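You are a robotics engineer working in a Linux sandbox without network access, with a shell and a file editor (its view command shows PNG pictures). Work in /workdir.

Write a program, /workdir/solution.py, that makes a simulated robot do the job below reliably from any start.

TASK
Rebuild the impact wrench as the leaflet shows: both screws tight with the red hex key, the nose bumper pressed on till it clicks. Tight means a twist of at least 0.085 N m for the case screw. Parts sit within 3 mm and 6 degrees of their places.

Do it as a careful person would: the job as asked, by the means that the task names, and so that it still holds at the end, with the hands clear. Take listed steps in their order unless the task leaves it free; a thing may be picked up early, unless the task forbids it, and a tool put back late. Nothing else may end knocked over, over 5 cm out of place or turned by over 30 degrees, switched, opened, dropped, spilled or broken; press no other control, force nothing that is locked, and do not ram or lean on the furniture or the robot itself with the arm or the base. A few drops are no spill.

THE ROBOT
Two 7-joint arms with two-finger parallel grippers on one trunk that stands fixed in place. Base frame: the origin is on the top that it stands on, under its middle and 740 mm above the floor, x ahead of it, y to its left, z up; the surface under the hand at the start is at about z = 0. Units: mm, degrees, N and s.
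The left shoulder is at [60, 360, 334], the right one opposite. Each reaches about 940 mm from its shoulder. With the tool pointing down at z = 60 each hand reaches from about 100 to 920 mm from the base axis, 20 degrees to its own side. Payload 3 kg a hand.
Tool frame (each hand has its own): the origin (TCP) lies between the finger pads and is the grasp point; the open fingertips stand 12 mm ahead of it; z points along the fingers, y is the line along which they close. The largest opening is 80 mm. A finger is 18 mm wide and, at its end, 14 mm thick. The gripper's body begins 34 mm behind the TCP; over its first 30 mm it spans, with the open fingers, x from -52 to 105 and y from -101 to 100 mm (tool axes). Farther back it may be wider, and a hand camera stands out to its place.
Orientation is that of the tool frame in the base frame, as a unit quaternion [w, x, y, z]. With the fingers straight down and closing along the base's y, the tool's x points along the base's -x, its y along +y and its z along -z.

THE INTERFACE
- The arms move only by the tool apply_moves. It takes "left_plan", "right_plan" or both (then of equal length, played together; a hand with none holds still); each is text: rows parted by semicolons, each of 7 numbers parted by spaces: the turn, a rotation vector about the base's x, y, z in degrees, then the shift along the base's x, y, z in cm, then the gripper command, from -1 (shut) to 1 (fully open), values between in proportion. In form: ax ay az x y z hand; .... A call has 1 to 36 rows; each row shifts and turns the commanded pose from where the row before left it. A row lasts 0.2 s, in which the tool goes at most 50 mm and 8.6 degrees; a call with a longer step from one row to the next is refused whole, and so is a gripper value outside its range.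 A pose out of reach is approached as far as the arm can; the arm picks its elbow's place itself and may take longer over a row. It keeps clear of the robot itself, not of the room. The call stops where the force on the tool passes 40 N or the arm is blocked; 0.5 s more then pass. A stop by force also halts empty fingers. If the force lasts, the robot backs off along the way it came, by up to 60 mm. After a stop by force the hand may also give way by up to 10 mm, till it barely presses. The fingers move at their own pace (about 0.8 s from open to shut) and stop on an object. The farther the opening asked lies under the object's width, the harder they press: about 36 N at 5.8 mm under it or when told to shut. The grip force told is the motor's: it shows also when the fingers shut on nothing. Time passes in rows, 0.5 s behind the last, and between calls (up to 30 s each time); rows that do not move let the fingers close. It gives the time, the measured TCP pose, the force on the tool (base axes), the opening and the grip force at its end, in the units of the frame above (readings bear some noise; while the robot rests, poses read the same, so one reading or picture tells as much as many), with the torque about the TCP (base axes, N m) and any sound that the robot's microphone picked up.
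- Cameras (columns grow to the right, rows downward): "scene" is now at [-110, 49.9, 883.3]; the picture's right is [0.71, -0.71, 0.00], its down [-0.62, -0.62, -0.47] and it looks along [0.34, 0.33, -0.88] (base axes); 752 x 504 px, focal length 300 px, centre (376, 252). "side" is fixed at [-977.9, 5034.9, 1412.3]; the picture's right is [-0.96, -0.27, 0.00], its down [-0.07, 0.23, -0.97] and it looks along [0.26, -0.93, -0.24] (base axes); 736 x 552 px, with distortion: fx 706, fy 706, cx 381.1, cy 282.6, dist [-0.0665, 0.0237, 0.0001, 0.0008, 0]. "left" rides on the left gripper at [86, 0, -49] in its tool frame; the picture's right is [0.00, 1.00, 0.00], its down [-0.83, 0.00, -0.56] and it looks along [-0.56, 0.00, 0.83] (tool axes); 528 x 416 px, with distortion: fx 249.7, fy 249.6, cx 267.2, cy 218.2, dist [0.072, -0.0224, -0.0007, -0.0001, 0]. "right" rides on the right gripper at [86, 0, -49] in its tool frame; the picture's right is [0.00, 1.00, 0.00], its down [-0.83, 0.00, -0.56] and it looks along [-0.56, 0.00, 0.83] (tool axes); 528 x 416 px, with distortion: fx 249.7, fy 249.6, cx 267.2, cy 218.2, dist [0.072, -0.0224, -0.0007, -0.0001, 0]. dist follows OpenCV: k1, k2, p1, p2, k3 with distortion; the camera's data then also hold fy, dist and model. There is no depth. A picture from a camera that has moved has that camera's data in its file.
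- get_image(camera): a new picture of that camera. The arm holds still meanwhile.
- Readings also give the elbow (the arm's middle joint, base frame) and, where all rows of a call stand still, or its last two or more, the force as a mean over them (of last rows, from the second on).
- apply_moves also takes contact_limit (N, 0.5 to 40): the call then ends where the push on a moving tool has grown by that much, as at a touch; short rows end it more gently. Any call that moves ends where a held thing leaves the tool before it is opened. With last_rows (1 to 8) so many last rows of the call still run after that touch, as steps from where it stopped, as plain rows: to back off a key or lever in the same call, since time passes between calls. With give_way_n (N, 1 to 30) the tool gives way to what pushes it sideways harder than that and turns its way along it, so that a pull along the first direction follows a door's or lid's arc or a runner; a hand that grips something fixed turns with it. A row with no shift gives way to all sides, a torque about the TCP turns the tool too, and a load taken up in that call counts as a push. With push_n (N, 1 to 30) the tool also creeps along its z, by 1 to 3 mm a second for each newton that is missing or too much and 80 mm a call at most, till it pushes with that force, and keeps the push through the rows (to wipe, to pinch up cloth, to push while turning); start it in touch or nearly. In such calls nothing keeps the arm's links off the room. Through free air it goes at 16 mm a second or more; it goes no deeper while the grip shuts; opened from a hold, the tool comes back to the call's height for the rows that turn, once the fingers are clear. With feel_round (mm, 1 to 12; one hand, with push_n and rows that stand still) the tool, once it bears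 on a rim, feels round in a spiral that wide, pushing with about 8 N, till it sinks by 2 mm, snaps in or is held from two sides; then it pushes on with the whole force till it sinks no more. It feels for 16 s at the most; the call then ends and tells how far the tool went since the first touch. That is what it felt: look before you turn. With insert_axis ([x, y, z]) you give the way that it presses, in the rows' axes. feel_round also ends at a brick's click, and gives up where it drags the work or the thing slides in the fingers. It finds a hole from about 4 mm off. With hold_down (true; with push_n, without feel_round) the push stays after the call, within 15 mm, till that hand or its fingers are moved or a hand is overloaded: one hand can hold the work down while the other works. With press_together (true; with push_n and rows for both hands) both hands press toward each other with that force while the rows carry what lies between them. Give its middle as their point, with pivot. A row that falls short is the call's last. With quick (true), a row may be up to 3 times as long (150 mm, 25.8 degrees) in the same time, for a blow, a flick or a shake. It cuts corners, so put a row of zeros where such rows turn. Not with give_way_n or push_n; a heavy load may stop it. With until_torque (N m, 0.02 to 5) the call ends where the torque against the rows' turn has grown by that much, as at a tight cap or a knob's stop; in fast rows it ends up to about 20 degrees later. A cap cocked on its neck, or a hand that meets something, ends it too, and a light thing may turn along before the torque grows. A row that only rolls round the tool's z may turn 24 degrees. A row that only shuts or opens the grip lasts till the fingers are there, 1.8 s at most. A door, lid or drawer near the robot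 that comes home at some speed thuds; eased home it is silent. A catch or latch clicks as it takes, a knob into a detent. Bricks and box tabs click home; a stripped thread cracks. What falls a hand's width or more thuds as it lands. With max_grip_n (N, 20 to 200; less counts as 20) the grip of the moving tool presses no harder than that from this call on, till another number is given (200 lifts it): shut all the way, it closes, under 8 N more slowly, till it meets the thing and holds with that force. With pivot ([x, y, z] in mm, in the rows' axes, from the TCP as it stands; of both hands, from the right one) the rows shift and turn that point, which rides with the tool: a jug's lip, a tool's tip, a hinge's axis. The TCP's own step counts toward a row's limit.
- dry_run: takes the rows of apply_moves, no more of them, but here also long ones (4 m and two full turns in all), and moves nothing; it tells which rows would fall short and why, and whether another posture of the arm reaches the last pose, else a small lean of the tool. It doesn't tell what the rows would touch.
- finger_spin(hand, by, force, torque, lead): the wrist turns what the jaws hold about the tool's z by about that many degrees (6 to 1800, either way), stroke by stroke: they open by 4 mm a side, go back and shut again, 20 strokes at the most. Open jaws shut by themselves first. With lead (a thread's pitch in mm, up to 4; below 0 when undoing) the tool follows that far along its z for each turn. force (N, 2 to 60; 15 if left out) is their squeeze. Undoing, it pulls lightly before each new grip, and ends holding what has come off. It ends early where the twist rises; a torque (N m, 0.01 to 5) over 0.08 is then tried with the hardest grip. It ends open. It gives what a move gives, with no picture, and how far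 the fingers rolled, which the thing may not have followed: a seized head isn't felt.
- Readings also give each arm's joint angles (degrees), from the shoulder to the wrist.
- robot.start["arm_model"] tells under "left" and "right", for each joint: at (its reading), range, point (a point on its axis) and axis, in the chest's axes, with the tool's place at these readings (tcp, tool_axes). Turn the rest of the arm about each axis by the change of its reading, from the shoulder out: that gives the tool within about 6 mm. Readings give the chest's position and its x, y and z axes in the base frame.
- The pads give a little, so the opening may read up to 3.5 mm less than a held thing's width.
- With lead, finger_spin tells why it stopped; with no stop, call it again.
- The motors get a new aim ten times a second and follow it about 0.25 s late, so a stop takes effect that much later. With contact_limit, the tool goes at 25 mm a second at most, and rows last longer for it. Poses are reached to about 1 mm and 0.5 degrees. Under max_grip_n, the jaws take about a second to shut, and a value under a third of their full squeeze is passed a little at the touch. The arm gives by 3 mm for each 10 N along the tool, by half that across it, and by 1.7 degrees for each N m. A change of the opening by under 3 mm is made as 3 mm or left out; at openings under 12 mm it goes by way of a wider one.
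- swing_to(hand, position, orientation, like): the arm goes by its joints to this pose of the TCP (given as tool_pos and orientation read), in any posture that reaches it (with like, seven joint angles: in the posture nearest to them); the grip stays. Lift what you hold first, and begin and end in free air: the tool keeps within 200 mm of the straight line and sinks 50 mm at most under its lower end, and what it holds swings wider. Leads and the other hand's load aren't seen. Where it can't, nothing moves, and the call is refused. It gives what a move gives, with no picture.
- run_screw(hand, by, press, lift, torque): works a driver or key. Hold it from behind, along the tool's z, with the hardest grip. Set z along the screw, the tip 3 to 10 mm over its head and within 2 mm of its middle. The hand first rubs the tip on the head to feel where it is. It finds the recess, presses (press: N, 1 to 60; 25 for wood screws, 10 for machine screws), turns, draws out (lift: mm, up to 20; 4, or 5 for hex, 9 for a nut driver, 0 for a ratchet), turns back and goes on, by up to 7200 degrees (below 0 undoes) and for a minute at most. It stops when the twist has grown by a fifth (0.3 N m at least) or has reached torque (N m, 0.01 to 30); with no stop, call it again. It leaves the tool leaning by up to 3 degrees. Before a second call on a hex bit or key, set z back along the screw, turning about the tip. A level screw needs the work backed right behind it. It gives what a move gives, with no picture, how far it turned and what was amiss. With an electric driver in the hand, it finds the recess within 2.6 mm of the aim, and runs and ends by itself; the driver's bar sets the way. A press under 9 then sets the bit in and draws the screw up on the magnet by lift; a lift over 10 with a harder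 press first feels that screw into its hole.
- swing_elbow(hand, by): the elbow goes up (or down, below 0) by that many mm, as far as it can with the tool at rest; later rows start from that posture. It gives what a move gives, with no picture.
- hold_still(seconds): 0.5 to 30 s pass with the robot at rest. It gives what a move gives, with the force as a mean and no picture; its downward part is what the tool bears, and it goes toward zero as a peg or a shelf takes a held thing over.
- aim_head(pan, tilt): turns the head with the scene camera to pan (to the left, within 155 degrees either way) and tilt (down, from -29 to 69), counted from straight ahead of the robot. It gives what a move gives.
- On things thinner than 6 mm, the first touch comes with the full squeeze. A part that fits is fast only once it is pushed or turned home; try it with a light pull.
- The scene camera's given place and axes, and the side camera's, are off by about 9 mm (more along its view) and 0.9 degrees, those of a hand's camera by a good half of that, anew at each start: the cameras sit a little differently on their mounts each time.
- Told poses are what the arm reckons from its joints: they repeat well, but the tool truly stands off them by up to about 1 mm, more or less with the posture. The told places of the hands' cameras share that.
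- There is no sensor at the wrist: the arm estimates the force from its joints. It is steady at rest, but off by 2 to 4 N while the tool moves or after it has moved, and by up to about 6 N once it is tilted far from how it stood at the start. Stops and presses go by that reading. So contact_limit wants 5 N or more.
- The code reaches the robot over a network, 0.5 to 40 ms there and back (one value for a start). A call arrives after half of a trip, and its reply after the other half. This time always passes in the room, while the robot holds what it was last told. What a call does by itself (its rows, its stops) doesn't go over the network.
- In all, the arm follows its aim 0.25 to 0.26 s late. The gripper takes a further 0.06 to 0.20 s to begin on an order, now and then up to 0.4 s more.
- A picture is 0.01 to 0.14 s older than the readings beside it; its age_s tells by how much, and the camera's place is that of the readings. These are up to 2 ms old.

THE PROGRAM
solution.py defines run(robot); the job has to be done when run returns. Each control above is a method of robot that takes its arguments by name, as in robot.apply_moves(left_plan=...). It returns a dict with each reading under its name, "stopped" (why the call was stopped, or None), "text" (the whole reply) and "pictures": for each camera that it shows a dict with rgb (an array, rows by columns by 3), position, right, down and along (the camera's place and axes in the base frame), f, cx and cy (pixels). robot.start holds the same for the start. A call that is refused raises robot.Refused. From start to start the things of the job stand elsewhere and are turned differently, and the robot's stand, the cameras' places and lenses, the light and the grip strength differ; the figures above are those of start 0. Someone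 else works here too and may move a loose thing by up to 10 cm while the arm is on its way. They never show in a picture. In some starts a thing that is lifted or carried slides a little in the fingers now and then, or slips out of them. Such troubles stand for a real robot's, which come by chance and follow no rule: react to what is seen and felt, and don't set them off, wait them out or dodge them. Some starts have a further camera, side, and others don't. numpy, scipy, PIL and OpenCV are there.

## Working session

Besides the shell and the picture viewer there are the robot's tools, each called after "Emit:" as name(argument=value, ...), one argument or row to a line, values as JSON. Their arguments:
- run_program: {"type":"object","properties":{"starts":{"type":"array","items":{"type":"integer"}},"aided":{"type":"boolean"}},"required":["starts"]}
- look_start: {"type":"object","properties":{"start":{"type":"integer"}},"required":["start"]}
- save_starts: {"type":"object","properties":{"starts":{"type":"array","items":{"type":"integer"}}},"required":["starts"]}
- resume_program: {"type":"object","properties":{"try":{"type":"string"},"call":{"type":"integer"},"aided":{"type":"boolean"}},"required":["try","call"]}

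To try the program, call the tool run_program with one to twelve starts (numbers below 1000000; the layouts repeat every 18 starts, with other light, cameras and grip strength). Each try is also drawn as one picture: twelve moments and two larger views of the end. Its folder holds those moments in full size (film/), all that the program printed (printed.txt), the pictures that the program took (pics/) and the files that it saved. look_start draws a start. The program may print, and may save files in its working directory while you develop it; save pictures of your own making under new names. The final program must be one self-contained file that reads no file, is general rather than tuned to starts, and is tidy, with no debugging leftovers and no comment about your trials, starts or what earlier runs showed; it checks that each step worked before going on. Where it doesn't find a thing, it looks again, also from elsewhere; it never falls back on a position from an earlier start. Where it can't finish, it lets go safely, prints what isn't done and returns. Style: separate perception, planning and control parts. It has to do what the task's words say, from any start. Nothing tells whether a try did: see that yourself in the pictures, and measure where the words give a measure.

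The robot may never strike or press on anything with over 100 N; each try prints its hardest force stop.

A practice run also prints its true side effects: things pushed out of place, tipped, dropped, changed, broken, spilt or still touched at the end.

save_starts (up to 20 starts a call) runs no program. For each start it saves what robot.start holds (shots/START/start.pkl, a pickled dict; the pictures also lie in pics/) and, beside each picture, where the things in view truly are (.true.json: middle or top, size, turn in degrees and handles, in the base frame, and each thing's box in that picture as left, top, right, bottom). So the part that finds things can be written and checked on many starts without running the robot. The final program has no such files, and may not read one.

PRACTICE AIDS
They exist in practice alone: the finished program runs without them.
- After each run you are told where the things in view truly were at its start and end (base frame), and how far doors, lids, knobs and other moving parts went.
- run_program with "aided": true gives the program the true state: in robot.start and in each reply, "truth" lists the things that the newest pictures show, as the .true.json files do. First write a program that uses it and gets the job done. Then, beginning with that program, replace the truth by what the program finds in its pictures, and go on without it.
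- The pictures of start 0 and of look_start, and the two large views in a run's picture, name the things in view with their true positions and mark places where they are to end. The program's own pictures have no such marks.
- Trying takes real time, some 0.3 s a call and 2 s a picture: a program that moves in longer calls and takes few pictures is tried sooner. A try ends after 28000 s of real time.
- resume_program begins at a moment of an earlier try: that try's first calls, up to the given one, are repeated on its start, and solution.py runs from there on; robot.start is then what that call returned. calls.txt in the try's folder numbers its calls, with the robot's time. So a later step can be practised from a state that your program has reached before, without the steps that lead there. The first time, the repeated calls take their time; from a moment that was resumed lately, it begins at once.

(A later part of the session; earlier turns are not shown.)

```bash
cd /workdir && cat src/d_plan.py | sed -n 401,743p
```

```text
                return stops + [end]
        stops, way = self.explored(start, end, clear), [start]
        while stops:
            last = max(index for index, stop in enumerate(stops) if index == 0 or free(way[-1], stop))
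            way, stops = way + [stops[last]], stops[last + 1:]
        return way[1:] or None

    def explored(self, start, end, clear):
        """Grow branches from both postures toward random ones. The stops after the start once two meet, or None."""
        low, high = self.kinematics.range.T + np.array([[8], [-8]])
        trees = [[start]], [[end]]
        for attempt in range(400):
            aim = np.clip(self.random.normal(start + self.random.uniform() * (end - start), 8 + attempt / 6), low, high)
            for tree in trees if attempt % 2 else trees[::-1]:
                branch = min(tree, key=lambda branch: length(branch[-1] - aim))
                steps = steps_through([branch[-1], aim], 2)
                count = np.argmin(np.r_[clear(steps), False])
                if count < min(8, len(steps)):
                    break
                aim = steps[-1 if count == len(steps) else count - 3]
                tree.append(branch + [aim])
            if length(trees[0][-1][-1] - trees[1][-1][-1]) < 0.01:
                return trees[0][-1][1:] + trees[1][-1][-2::-1]
        return None


OTHER = {"left": "right", "right": "left"}
LEANS = (8, 14, 20, 27, 35, -8, -16, -24, -34, -45)


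def grip_pose(thing, turn, lean, slide):
    """A pose of the tool in which it holds a thing.

    The fingers lean away from the camera by lean, and the thing lies slide off their middle, away from the camera.
    On a low thing, leaning fingers bear only near their lowest corner, so it lies no farther from that than will do.
    """
    cos, sin, _ = heading(lean)
    floor = max(thing.kind.floor, 0.7 - thing.pose[2, 3])
    band = min(thing.kind.height - floor, 18)
    rise = FINGERTIP * cos + 9 * abs(sin)
    back = (rise - band / 2) * sin / cos + slide
    if lean:
        farthest = max(4.5, (band - 5) * cos / abs(sin)) + FINGERTIP * abs(sin) - 9 * cos
        back = np.sign(lean) * min(np.sign(lean) * back, farthest)
    point = (thing.kind.hold, 0, floor + rise) - back * heading(turn)
    return thing.pose @ pointing_down(point, turn) @ pose(turn=(0, -lean, 0))


def settled(thing, tool):
    """The pose of the tool in a thing's frame once the shut fingers have centred it, and lined it up if it is long."""
    grip = inverse(thing.pose) @ tool
    if thing.kind.turns:
        grip = standing((0, 0, 0), -wrapped(yaw_of(grip), 180)) @ grip
    return grip @ pose((0, inverse(grip)[1, 3], 0))


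def backed_off(tool, by):
    return tool @ pose((0, 0, -by))


def load_of(kind, grip):
    """Small spheres, in the tool frame, round the lower rims of a held thing."""
    corners = [solid.corners() for solid in kind.shape.solids]
    rims = [each[:len(each) // 2:1 + len(each) // 18] for each in corners]
    return [(*point, 3) for point in moved(inverse(grip), np.concatenate(rims))]


@dataclass
class Reach:
    """How an arm gets to a pose: it swings to joints, where the tool is at hover, while the other arm is parked."""
    side: str
    tool: np.ndarray
    hover: np.ndarray
    joints: np.ndarray
    park: np.ndarray
    cost: float
    partner: "Reach" = None     # how the other arm then comes to meet it


class Planner:
    """Chooses the hand, the grip and the posture for taking and for placing things."""

    def __init__(self, hands, bench):
        self.hands, self.bench = hands, bench

    def hand_cost(self, tools, gap, room, least):
        """A cost for how near the hand comes to anything, or None if it comes nearer than least."""
        points = np.array([moved(tool, hand_points(gap)) for tool in tools])
        near = room.distance(points).min()
        if near < least or points[..., 2].min() < 0.5 or ArmPlanner.PEDESTALS.distance(points).min() < 11:
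            return None
        return 2.5 * max(0, 20 - near) + 80 * max(0, 0.3 - near)

    def way(self, hand, joints):
        """The postures through which an arm gets to a posture, if possible high above all loose things."""
        other = self.hands[OTHER[hand.side]]
        load = load_of(hand.load.kind, hand.load.grip) if hand.load else ()
        room, body = self.bench.room(), other.planner.body(other.joints)
        way = (hand.planner.way(hand.joints, joints, [Bench.COVER, room], body, load)
               or hand.planner.way(hand.joints, joints, [room], body, load))
        if way is None:
            raise Trouble(f"the {hand.side} arm has no free way")
        return way

    def level_way(self, hand, way):
        """Poses of the tool along a way, turned so that the held thing stays upright, or None if that won't do."""
        grip = hand.load.grip
        places = [hand.kinematics.tool(joints) @ inverse(grip) for joints in steps_through([hand.joints, *way], 15)]
        tilts = [tilt_of(place) for place in places]
        if max(tilts) > 75 or max(tilts[0], tilts[-1]) > 15:
            return None
        yaws = [np.degrees(np.arctan2(place[1, 0] - place[0, 1], place[0, 0] + place[1, 1])) for place in places]
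        tools = [standing(place[:3, 3], yaw) @ grip for place, yaw in zip(places[1:], yaws[1:])]
        return None if self.hand_cost(tools, hand.gap, self.bench.room(), 8) is None else tools

    def reach(self, side, tool, hovers, room, after=()):
        """The best way for one arm to a pose, and on to those after it, from the first hover that serves, or None."""
        hand, idle = self.hands[side], self.hands[OTHER[side]]
        parks = sorted(ArmPlanner.PARKS, key=lambda park: np.abs(park - idle.joints).max())
        near_idle = length(tool[:2, 3] - idle.kinematics.shoulder[:2]) < 300
        best = None
        for lower, hover in enumerate(hovers):
            for other, park in enumerate(parks if near_idle else parks[:1]):
                extra = 8 * lower + 4 * bool(other) + 10 * (np.abs(park - idle.joints).max() > 40)
                if best and best.cost < extra + 5:
                    continue
                found = hand.planner.posture_for([hover, tool, *after], room, idle.planner.body(park), hand.joints)
                if found and (best is None or found[0] + extra < best.cost):
                    best = Reach(side, tool, hover, found[1], park, found[0] + extra)
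            if best:
                break
        return best

    @staticmethod
    def cheapest(options, solve, failed=(), best=None):
        """Solve (cost, side, tool) options, cheap ones first, passing over those like the ones that failed."""
        for cost, side, tool in sorted(options, key=lambda option: option[0]):
            if best and best.cost < cost + 8:
                break
            if any(side == bad.side and apart(tool, bad.tool) < 8 and length(turn_between(tool, bad.tool)) < 9
                   for bad in failed):
                continue
            found = solve(side, tool)
            if found:
                found.cost += cost
                best = found if best is None or found.cost < best.cost else best
        return best

    def grips(self, thing, room, lean):
        """The (cost, side, tool) options in which a hand fits round a thing."""
        kind, options = thing.kind, []
        styles = [(tilt, max(kind.slide, 3 * (tilt > 0))) for tilt in LEANS] if lean else [(0, kind.slide), (0, 4)]
        for tilt, slide in dict.fromkeys(styles):
            for turn in kind.turns or range(0, 360, 10 if lean else 15):
                tool = grip_pose(thing, turn, tilt, slide)
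                cost = self.hand_cost([tool, backed_off(tool, 35)], kind.opening, room, 3)
                if cost is not None:
                    cost += abs(tilt) + 20 * (lean or slide != kind.slide) + abs(wrapped(turn, 180)) * bool(kind.turns)
                    options += [(cost + self.bias(side, tool), side, tool) for side in self.hands]
        return options

    def taking(self, thing, seat=None, failed=(), without=()):
        """How to take a thing so that it can be got to its seat, if it has one, or None."""
        room = self.bench.room(thing, *without)

        def solve(side, tool):
            hovers = [backed_off(tool, by) for by in thing.kind.hovers]
            found = self.reach(side, tool, hovers, room, after=[raised(tool, thing.kind.sunk + 20)])
            if found and seat:
                grip = settled(thing, tool)
                if thing.kind.fallen:
                    then = (self.righting if thing.kind.handy else self.meeting)(side, thing.kind, grip)
                else:
                    then = self.placing(side, thing, grip, seat, first=True)
                if then is None:
                    return None
                found.cost += then.cost / 2
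            return found

        best = self.cheapest(self.grips(thing, room, False), solve, failed)
        may_lean = thing.kind is not WASHER and (thing.kind.fallen or not (seat and seat.straight))
        if may_lean and (best is None or best.cost > 70):
            best = self.cheapest(self.grips(thing, room, True), solve, failed, best)
        return best

    def blocker(self, thing, failed):
        """A loose neighbour that can be taken, and without which the thing can be taken too, or None."""
        neighbours = [other for other in self.bench.loose() if other is not thing and not other.kind.level]
        for other in sorted(neighbours, key=lambda other: apart(other.pose, thing.pose)):
            if apart(other.pose, thing.pose) < 200 and self.taking(thing, None, failed, [other]) and self.taking(other):
                return other
        return None

    def free_places(self, side, thing):
        """Seats on the bare bench with room all round, the handiest first."""
        x, y = np.meshgrid(np.arange(200, 501, 30), np.arange(-450, 551, 30))
        spots = np.c_[x.ravel(), y.ravel(), np.ones(x.size)]
        space = np.minimum(self.bench.room(thing).distance(spots, 200), ArmPlanner.PEDESTALS.distance(spots, 200) - 30)
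        costs = [self.bias(side, pose(spot)) + 0.01 * length(spot[:2] - self.bench.plate[:2, 3]) + max(0, 130 - gap)
                 for spot, gap in zip(spots, space)]
        return [Seat(pose((*spots[index, :2], 0)), 6, 100) for index in np.argsort(costs)[:6]]

    def home_seat(self, thing):
        """The place from which a held thing was taken. What stands in the rack may have leant off its hole."""
        period, rack = 360 * bool(thing.kind.period), self.bench.fixtures[RACK]
        for hole in (KEY_HOLE, *SCREW_HOLES) if thing.kind in (KEY, SCREW) else ():
            seat = replace(KEY_HOME, pose=standing(hole, yaw_of(thing.pose) - yaw_of(rack)), period=period)
            if apart(rack @ seat.pose, thing.pose) < 15:
                return self.bench.resolve(seat)
        return Seat(thing.pose, thing.kind.sunk, 75, period)

    def spare_seat(self, hand, then):
        """The best place on the bench or in the rack from which a load can be taken again for a seat, or None."""
        thing, costs = hand.load.thing, []
        holes = [seat for seat in map(self.bench.resolve, SPARE_HOLES) if not self.bench.height_at(seat.pose, 10)]
        for seat in holes if thing.kind in (KEY, SCREW) else self.free_places(hand.side, thing):
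            down = self.placing(hand.side, thing, hand.load.grip, seat, first=True)
            up = down and self.taking(Thing(thing.kind, seat.pose), then)
            if up:
                costs.append((down.cost + up.cost, seat))
                if down.cost + up.cost < 35:
                    break
        return min(costs, key=lambda entry: entry[0], default=(0, None))[1]

    def looking(self, side, point, distance, slant=0.0, bearings=range(0, 360, 30)):
        """How to have a hand's camera look at a point from a distance, slant off the vertical, or None."""
        room, options = self.bench.room(), []
        for bearing in bearings:
            camera = pointing_down(point, bearing) @ pose(turn=(0, -slant, 0)) @ pose((0, 0, -distance), (0, 0, 90))
            tool = camera @ inverse(MOUNT)
            sight = np.linspace(point, camera[:3, 3], 20)[2:]
            past_mast = (length(sight[:, None] - ArmPlanner.MAST[:, :3]) - ArmPlanner.MAST[:, 3]).min() > 15
            if past_mast and room.distance(moved(tool, hand_points(80))).min() > 35:
                options.append((0, side, tool))

        def solve(_, tool):
            found = self.reach(side, tool, [tool], room)
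            if found and self.hands[side].planner.clearance(found.joints, room, self.idle_body(found)) > 25:
                return found
            return None

        return self.cheapest(options, solve)

    def hovering(self, sides, where, sink=0):
        """How to hold one of these hands pointing down at a place from which it can sink that far, or None."""
        room = self.bench.room()
        options = [(0, side, where @ pointing_down((0, 0, 0), yaw)) for side in sides for yaw in range(0, 360, 90)]
        return self.cheapest(options, lambda side, tool: self.reach(side, tool, [tool], room, [raised(tool, -sink)]))

    def meeting(self, side, kind, grip):
        """How a hand offers a fallen part to the other, which takes it by its top, or None."""
        part, giver, taker, room = kind.part, self.hands[side], self.hands[OTHER[side]], self.bench.room()
        held = inverse(kind.shape.rest) @ grip
        giving = KDTree(moved(held, hand_points(kind.opening)))
        grips = [grip_pose(Thing(part, np.eye(4)), turn, 0, part.slide) for turn in part.turns or range(0, 360, 15)]
        gaps = [giving.query(moved(each, hand_points(part.opening)))[0].min() for each in grips]
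        if max(gaps) < 2:
            return None
        bearing, offers = 90 if side == "left" else -90, []
        for x, tilt, roll in product((380, 480), (20, 45, 70, 90), range(0, 360, 45)):
            tool = pointing_down((x, 0, 300), bearing) @ pose(turn=(0, -tilt, 0)) @ pose(turn=(0, 0, roll))
            offer = tool @ inverse(grips[np.argmax(gaps)]) @ held
            if offer[2, 2] > 0.2 or offer[1, 2] * bearing > 0:
                continue
            give, hover = self.reach(side, offer, [offer], room, [backed_off(offer, 90)]), backed_off(tool, 110)
            if give is None:
                continue
            take = taker.planner.posture_for([hover, tool], room, giver.planner.body(give.joints, False), give.park)
            if take:
                partner = Reach(taker.side, tool, hover, take[1], give.joints, take[0])
                offers.append(replace(give, cost=give.cost + partner.cost, partner=partner))
        return min(offers, key=lambda offer: offer.cost, default=None)

    def righting(self, side, kind, grip):
        """How a hand stands a fallen part on a free place, so near to upright that it settles there, or None."""
        held, room = inverse(kind.shape.rest) @ grip, self.bench.room()
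        for tilt in range(0, 21, 4) if held[2, 2] < 0.1 else ():
            attitude = pose(turn=(0, tilt, 0))
            foot = moved(attitude, kind.part.shape.corners)[:, 2].min()
            lowest = min(foot, moved(attitude @ held, hand_points(kind.opening))[:, 2].min())
            if foot - lowest < 4:
                tools = [seat.pose @ standing((0, 0, 1.5 - lowest), yaw) @ attitude @ held
                         for seat in self.free_places(side, None)[::2] for yaw in range(0, 360, 45)]
                options = [(tilt, side, tool) for tool in tools
                           if self.hand_cost([tool], kind.opening, room, 12) is not None]
                return self.cheapest(options, lambda _, tool: self.reach(side, tool, [raised(tool, 120)], room))
        return None

    def idle_body(self, reach):
        return self.hands[OTHER[reach.side]].planner.body(reach.park)

    def bias(self, side, tool):
        """A small cost for poses that are not at a handy distance from the shoulder."""
        distance = length(tool[:2, 3] - self.hands[side].kinematics.shoulder[:2])
        return 0.1 * max(0, 330 - distance, distance - 650)

    def can_place(self, hand, seat):
        return self.placing(hand.side, hand.load.thing, hand.load.grip, seat, first=True) is not None

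    def placing(self, side, thing, grip, seat, failed=(), first=False):
        """How to bring a held thing to its seat, or None."""
        if side == seat.cramped or seat.straight and (tilt_of(grip) < 174 or grip[2, 3] > thing.kind.height):
            return None
        room = self.bench.room(thing)
        yaws = np.arange(0, 360, seat.period) if seat.period else np.arange(0, 360, 30) - yaw_of(grip)
        options = []
        for yaw in yaws:
            tool = seat.pose @ standing((0, 0, 0), yaw) @ grip
            cost = self.hand_cost([tool], thing.kind.release, room, 0.3 if first else -2)
            if cost is not None:
                options.append((cost, side, tool))

        def solve(_, tool):
            return self.reach(side, tool, [raised(tool, by) for by in seat.hovers], room)

        if first:
            for cost, _, tool in sorted(options, key=lambda option: option[0]):
                found = solve(side, tool)
                if found:
                    found.cost += cost
                    return found
            return None
        return self.cheapest(options, solve, failed)


# The parts in the leaflet's order, each with its seat.
ASSEMBLY = [
    *((GEAR, Seat(standing(PIN_RADIUS * heading(bearing)), 12, 12)) for bearing in PIN_BEARINGS),
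    (SPINDLE, Seat(standing((0, 0, 0)), 12, 12)),
    (SEAT, Seat(standing((0, 0, 16.7)), 51, 51)),
    (SPRING, Seat(standing((0, 0, 20)), 48, 48)),
    (HAMMER, Seat(standing((0, 0, 41), 90), 27, 27, 180)),
    (ANVIL, Seat(standing((0, 0, 20)), 8, 8, 180, base=HAMMER.shape)),
    (WASHER, Seat(standing((0, 0, 11)), 39, 39, base=ANVIL.shape, drop=3.5)),
    (CASE, Seat(standing((0, 0, 0), 90), 110, 110, 180, over=ANVIL.shape)),
    *((SCREW, Seat(standing((x, 0, 5.5)), 54, 105, base=CASE.shape, drop=6.5, ends=PLATE_HOLES))
      for x in (HOLE_RADIUS, -HOLE_RADIUS)),
]
SCREW_HEADS = [Seat(standing((x, 0, 71)), 1, 39, base=CASE.shape, straight=True) for x in (HOLE_RADIUS, -HOLE_RADIUS)]
KEY_HOME = Seat(standing(KEY_HOLE), KEY.sunk, 75, 360, base=RACK)
SPARE_HOLES = [replace(KEY_HOME, pose=standing(hole, yaw)) for hole in SCREW_HOLES for yaw in range(0, 360, 30)]
ANVIL_PLACE = standing((0, 0, 61), 90)
NOSE = Seat(standing((0, 0, 79)), 12, 31, base=CASE.shape)
```

```bash
cd /workdir && cat src/c_eyes.py src/e_ctrl.py
```

```text
class Eyes:
    """Takes pictures with the hands' cameras, and keeps what is known of the bench up to date."""

    SURE = 0.33

    def __init__(self, link, bench):
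        self.link, self.bench = link, bench
        self.cameras = {"left": Camera(), "right": Camera()}

    def look(self, hand):
        picture = self.link.call("get_image", camera=hand.side)["pictures"][hand.side]
        return View(picture, self.cameras[hand.side], hand.gap)

    @staticmethod
    def pads(view):
        return Sighting(view, pads_shape(view.gap), lambda values: inverse(view.camera_at(values)) @ view.tool)

    def place_camera(self, views):
        """Find where a camera sits from where it shows the finger pads, which are the same in all its views."""
        starts = [(0, 0, depth, 0, 0, roll) for depth in range(-32, 33) for roll in (-1, 0, 1)]
        start = best_overlay(self.pads(steady(views)), starts, square(16, 0.8))
        sightings = [self.pads(view) for view in views]
        fit = fit_edges(sightings, start, (5, 5, 8, 0.3, 0.3, 0.5), np.zeros(6), (4, 3, 2, 1.5, 1.5))
        if fit.match < 0.6:
            raise Trouble("a hand's camera does not show its fingers")
        views[0].source.offset = fit.values

    def true_camera(self, views):
        """Find how a camera is turned from pictures of the plate, taken all round one upright axis."""
        camera, plate = views[0].source, self.bench.plate
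        seen = [measure(view, PLATE, plate, [], 7, (-2, 0, 2))[0] for view in views]

        def place(view, values):
            return inverse(view.camera_at(values)) @ nudged(plate, values[6:])

        sightings = [Sighting(view, PLATE, partial(place, view), view.screens) for view in views]
        sightings.append(self.pads(views[0]))
        sigmas, prior = (5, 5, 8, 0.6, 0.6, 0.6, 5, 5, 0.4, 0.01, 0.01, 2), np.zeros(12)
        start = np.r_[camera.offset, np.mean([where[:3, 3] for where in seen], 0) - plate[:3, 3], 0, 0, 0]
        fit = fit_edges(sightings, start, sigmas, prior, (6, 5, 4, 3, 2, 1.5, 1.5))
        if fit.match < 0.5:
            return False
        camera.offset = fit.values[:6]
        self.bench.fixtures[JIG] = nudged(plate, fit.values[6:] * (1, 1, 0, 0, 0, 1))
        return True

    def find_fixtures(self, views):
        """Find the jig, the rack and the leaflet. Whether all three are known now."""
        for shape, level in ((JIG, PLATE_HEIGHT), (RACK, 0), (LEAFLET, 0)):
            found = [judge(views, shape, guess, [], 12, shape.turns) for guess in likely_poses(views, shape, level, 2)]
            where, merit = max(found, key=lambda entry: entry[1], default=(None, 0))
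            if merit > self.SURE:
                self.bench.fixtures[shape] = where
        return all(shape in self.bench.fixtures for shape in (JIG, RACK, LEAFLET))

    def guesses(self, views, kind, area):
        """The poses at which parts of a kind may stand. One that has been carried may have dropped on a fixture."""
        bench, count = self.bench, COUNTS[kind.part] + 3
        poses = likely_poses(views, kind.shape, kind.level, count, area)
        if kind is WASHER and STAND in bench.fixtures:
            poses = [where for where in poses if apart(where, bench.fixtures[STAND]) < 6]
            poses += likely_poses(views, kind.shape, 0, 2, area)
        if kind in (SCREW, KEY):
            holes = moved(bench.fixtures[RACK], SCREW_HOLES if kind is SCREW else [KEY_HOLE, *SCREW_HOLES])
            return [standing(hole, yaw_of(min(poses, key=lambda where: length(where[:3, 3] - hole))))
                    for hole in holes if poses]
        fixtures = Room([column for shape, where in bench.fixtures.items() if shape is not STAND
                         for column in shape.columns(where)])
        for level in (BOARD_HEIGHT, RACK_HEIGHT) if kind.part in bench.carried else ():
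            poses += [where for where in likely_poses(views, kind.shape, level, count, area)
                      if fixtures.distance(where[:3, 3] - (0, 0, 1)) < 0]
        return [where for where in poses if fixtures.distance(where[:3, 3] + (0, 0, 4)) > 3]

    def is_gone(self, views, thing):
        """Whether the pictures show the place of a thing from above, and show it empty."""
        top = moved(thing.pose, thing.kind.shape.patches[0].inside)
        screens = self.bench.screens(thing.pose, thing)

        def is_clear(eye):
            return not any(shape.hides(moved(inverse(where), top), moved(inverse(where), eye)).any()
                           for shape, where in screens)

        above = [view for view in views if apart(view.camera, thing.pose) < view.camera[2, 3] - top[0, 2]]
        showing = [view for view in above if view.shows(top).all() and is_clear(view.camera[:3, 3])]
        return bool(showing) and paint_share(showing, thing.kind.shape.patches[0].paint, top)[0] < 0.2

    def merit_needed(self, views, kind, where):
        """How sure a find has to be: more so if it is one too many, or in a place that has misled before."""
        if min(length(view.camera[:3, 3] - where[:3, 3]) for view in views) > 520:
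            return 1
        if kind.part not in self.bench.missing():
            return 1 if kind.fallen else 0.5
        doubts = sum(thing.kind is kind and apart(where, thing.pose) < 15 for thing in self.bench.doubted)
        return self.SURE + 0.06 * (kind.fallen + doubts)

    def take_stock(self, views, area=BENCH):
        """Forget the loose parts that are not where they were, and add those that stand in new places.

        Gives the poses at which a part that is still missing may be, the likeliest first.
        """
        bench, found, leads = self.bench, [], []
        bench.things = [thing for thing in bench.things if thing.fitted or not self.is_gone(views, thing)]
        fitted = [thing.kind for thing in bench.fitted()]
        kinds = [kind for kind, count in COUNTS.items() if fitted.count(kind) < count]
        for kind in kinds + [kind for kind in FALLEN if kind.part in bench.carried and kind.part in bench.missing()]:
            for guess in self.guesses(views, kind, area):
                if all(apart(guess, thing.pose) > 8 for thing in bench.things):
                    span = 8 if kind.fallen else 5
                    found.append((*judge(views, kind.shape, guess, bench.screens(guess), span, kind.shape.turns), kind))
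        for where, merit, kind in sorted(found, key=lambda entry: -entry[1]):
            if any(apart(where, thing.pose) < (kind.width + thing.kind.width) / 2 - 2 for thing in bench.things):
                continue
            if merit > self.merit_needed(views, kind, where):
                bench.things.append(Thing(kind, where))
            elif merit > 0.2 and all(apart(where, lead) > 50 for _, lead in leads):
                leads.append((kind.part, where))
        return [where for kind, where in leads if kind in bench.missing()]

    def find(self, hand, thing, others=False):
        """Look where a loose thing is, and at the others round it if asked. Whether it is still there."""
        view, shape = self.look(hand), thing.kind.shape
        turns = shape.turns if thing.kind.fallen else (-5, 0, 5) if thing.kind.period else (0,)
        where, match = measure(view, shape, thing.pose, self.bench.screens(thing.pose, thing), 5, turns, by_colour=True)
        colour = colour_match([view], shape, where[None, :3, 3], yaw_of(where))[0]
        if match * (0.5 + colour) > 0.38:
            thing.pose = view.trusted(thing.pose, where)
        else:
            self.bench.doubt(thing)
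        if others or thing not in self.bench.things:
            self.take_stock([view], thing.pose[:2, 3] + [[-150], [150]])
        return thing in self.bench.things

    @staticmethod
    def held(view, load, screens=()):
        return Sighting(view, load.kind.shape, lambda values: inverse(view.camera) @ view.tool @ load.place(values),
                        [*view.screens, *screens])

    def correct_grip(self, view, hand):
        """Find how the held thing lies between the fingers: about as it was taken, unless it has slid or swung."""
        load, kind = hand.load, hand.load.kind
        sighting = self.held(view, load, self.bench.screens(view.tool))
        sigmas = (0.5 * kind.creep, 0.4, 1.5, 0.4, kind.creep if kind.swing else 0.3, 1.0 if kind.period else 0.01)
        fit = fit_edges([sighting], load.slide, sigmas, np.zeros(6))
        swings = [(0, 0, 0, 0, swing, 0) for swing in np.arange(-kind.swing, kind.swing + 1, 2)]
        aside = np.arange(-4, 4.1) if kind.swing else (-1, -0.5, 0, 0.5, 1)
        start = best_overlay(sighting, swings, lattice(aside, [0], np.arange(-4 if kind.swing else -1, 9, 0.5)))
        slid = fit_edges([sighting], start, sigmas, start * (bool(kind.swing), 0, 1, 0, 1, 0))
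        if slid.match > max(0.4, fit.match + 0.08) and slid.support > 1.25 * fit.support:
            hand.load = Load(load.thing, load.place(slid.values))
            return slid
        if fit.match > 0.3:
            load.slide = fit.values
        return fit

    def refind_grip(self, views, hand):
        """Find anew how a long thing lies in the fingers, from pictures in which it has different backgrounds."""
        sighting = self.held(steady(views), hand.load)
        shifts, sigmas = lattice(np.arange(-5, 6), [0], np.arange(-4, 10, 0.5)), (1.5, 0.4, 1.5, 1, 2, 1)
        starts = [best_overlay(sighting, [(0, 0, 0, roll, swing, 0) for roll in (-4, -2, 0, 2, 4)], shifts)
                  for swing in range(-20, 21, 2)]
        fit = max((fit_edges([sighting], start, sigmas) for start in [hand.load.slide, *starts]),
                  key=lambda fit: fit.support - length(fit.values[:3]))
        if fit.match > 0.4:
            hand.load = Load(hand.load.thing, hand.load.place(fit.values))
        return fit

    def drift(self, view, landmark, screens):
        """The small move from where a landmark was thought to be to where this view shows it.

        The plate is fixed and was measured about as well before, so it counts half.
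        """
        shape, where = landmark
        others = [(thing.kind.shape, thing.pose) for thing in self.bench.fitted() if thing.kind.shape is not shape]
        seen, match = measure(view, shape, where, screens + others, 4, (-1, 0, 1), 0.7)
        share = 0 if match < 0.3 else 0.5 if shape is PLATE else 1
        return nudged(where, share * np.roll(way_between(where, seen), 3) * (1, 1, 0, 0, 0, 1)) @ inverse(where)

    def aim(self, hand, goal, landmark):
        """The pose of the tool that puts the held thing at its goal."""
        view = self.look(hand)
        self.correct_grip(view, hand)
        if landmark:
            goal = self.drift(view, landmark, [(hand.load.kind.shape, view.tool @ inverse(hand.load.grip))]) @ goal
        return goal @ hand.load.grip

    def seated(self, hand, kind, where):
        """The pose of a part if it is seen near a pose on the motor, upright and fully down, else None."""
        turns = (-8, -4, 0, 4, 8) if kind.period else (0,)
        view, patch = self.look(hand), kind.shape.patches[0]
        seen, match = measure(view, kind.shape, where, self.bench.screens(where), 2.4, turns, 1, 1.5)
        colour = paint_share([view], patch.paint, moved(seen, patch.inside))[0]
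        if match * (1 + colour) > 0.76 and abs(seen[2, 3] - where[2, 3]) < 2.5 and tilt_of(seen) < 5:
            return standing((*seen[:2, 3], where[2, 3]), yaw_of(seen))
        return None

    def drive(self, hand, where):
        """The pose near a guess at which the anvil's square drive is seen, or None."""
        seen, match = measure(self.look(hand), DRIVE, where, [], 4, DRIVE.turns, 1)
        return seen if match > 0.45 else None


# =============================================================================
# Control
# =============================================================================

class Link:
    """The robot, with its newest readings."""

    def __init__(self, robot):
        self.robot = robot
        self.readings = dict(robot.start)
        self.sounds = []

    @property
    def clicked(self):
        return any("snap" in sound or "click" in sound for sound in self.sounds)

    def call(self, name, **arguments):
        try:
            reply = getattr(self.robot, name)(**arguments)
        except self.robot.Refused as refusal:
            raise Refusal(f"{name} was refused: {refusal}") from refusal
        self.readings.update(reply)
        self.sounds += [reply["heard"]] if reply.get("heard") else []
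        return reply


class Hand:
    """The moves of one arm and its gripper."""

    def __init__(self, link, side):
        self.link, self.side = link, side
        self.kinematics = Kinematics(link.readings["arm_model"][side], link.readings["chest position"])
        self.planner = ArmPlanner(self.kinematics)
        self.opening = self.gap
        self.load = None
        self.aimed = self.pose

    def reading(self, name):
        return np.array(self.link.readings[f"{self.side}_{name}"], float)

    @property
    def pose(self):
        w, x, y, z = self.reading("orientation")
        return pose(self.reading("tool_pos"), Rotation.from_quat([x, y, z, w]).as_rotvec(degrees=True))

    @property
    def joints(self):
        return self.reading("joint angles")

    @property
    def gap(self):
        return float(self.reading("finger_gap"))

    @property
    def held_pose(self):
        return self.pose @ inverse(self.load.grip)

    def call(self, name, **arguments):
        """Make a move, and make sure afterwards that what was held is still there."""
        reply = self.link.call(name, **arguments)
        if self.load and (self.gap < max(2, self.load.kind.width - 5) or "left the tool" in (reply["stopped"] or "")):
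            load, self.load = self.load, None
            self.set_fingers(load.kind.release)
            raise Gone(load.kind, self.pose)
        return reply

    def shut_on(self, thing):
        """Shut the fingers on a thing. Whether they hold it."""
        self.set_fingers(0)
        if not -4.5 < self.gap - thing.kind.width < 2 or self.gap < 2:
            self.set_fingers(thing.kind.opening)
            return False
        self.load = Load(thing, inverse(settled(thing, self.pose)))
        return True

    def plan(self, rows):
        """The argument that plays rows of (turn, shift) with the present grip."""
        grip = np.clip(self.opening / 40 - 1, -1, 1)
        text = "; ".join(" ".join(f"{value:.4f}" for value in (*row[:3], *row[3:] / 10, grip)) for row in rows)
        return {f"{self.side}_plan": text}

    def play(self, rows, **options):
        rows = np.array(rows, float).reshape(-1, 6)
        for first in range(0, len(rows), 36):
            reply = self.call("apply_moves", **self.plan(rows[first:first + 36]), **options)
            if reply["stopped"]:
                break
        return reply

    def rows_through(self, targets, step):
        """Rows shift the arm's aim. After a free move that lies nearer to the last target than the reading does."""
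        rows, start = [], self.pose
        miss = way_between(start, self.aimed)
        if length(miss[:3]) < 1 and length(miss[3:]) < 1.5:
            start = nudged(start, 0.6 * np.roll(miss, 3))
        for target, stride in zip(targets, np.broadcast_to(step, len(targets))):
            way = way_between(start, target)
            count = int(max(1, np.ceil(length(way[:3]) / 8), np.ceil(length(way[3:]) / stride)))
            rows += [way / count] * count
            start = target
        return rows

    def glide(self, *targets, step=20.0, **options):
        """Move in straight lines through poses, step mm a row; each leg may have its own step."""
        rows, self.aimed = self.rows_through(targets, step), targets[-1]
        return self.play(rows, **options)

    def settle(self, target):
        """Take out the error that is left at the end of a move, if it is more than the arm's usual one."""
        miss = way_between(self.pose, target)
        if length(miss[:3]) > 0.8 or length(miss[3:]) > 1.1:
            self.glide(target)

    def can_glide(self, *targets):
        rows = np.array(self.rows_through(targets, 40))
        rows = [some.sum(0) for some in np.array_split(rows, min(36, len(rows)))]
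        reply = self.link.call("dry_run", **self.plan(rows))
        return "would fall short" not in reply["text"]

    def swing(self, joints, tool=None):
        """Go to a posture joint by joint, in pieces that keep near a straight line."""
        start, end = self.pose, self.kinematics.tool(joints) if tool is None else tool
        half = (self.joints + joints) / 2
        middle, small = self.kinematics.tool(half)[:3, 3], np.abs(joints - self.joints).max() < 20
        if small or (length(middle - (start + end)[:3, 3] / 2) < 130 and middle[2] > min(start[2, 3], end[2, 3]) - 30):
            x, y, z, w = Rotation.from_matrix(end[:3, :3]).as_quat()
            try:
                reply = self.call("swing_to", hand=self.side, position=end[:3, 3].tolist(),
                                  orientation=[float(v) for v in (w, x, y, z)], like=[float(q) for q in joints])
                if reply["stopped"]:
                    raise Trouble(f"the {self.side} arm was stopped: {reply['stopped']}")
                return
            except Refusal:
                if small:
                    self.planner.barred.append(joints)
                    raise
        self.swing(half)
        self.swing(joints, tool)

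    def set_fingers(self, opening, **options):
        self.opening = opening
        return self.play(np.zeros((2, 6)), **options)
```

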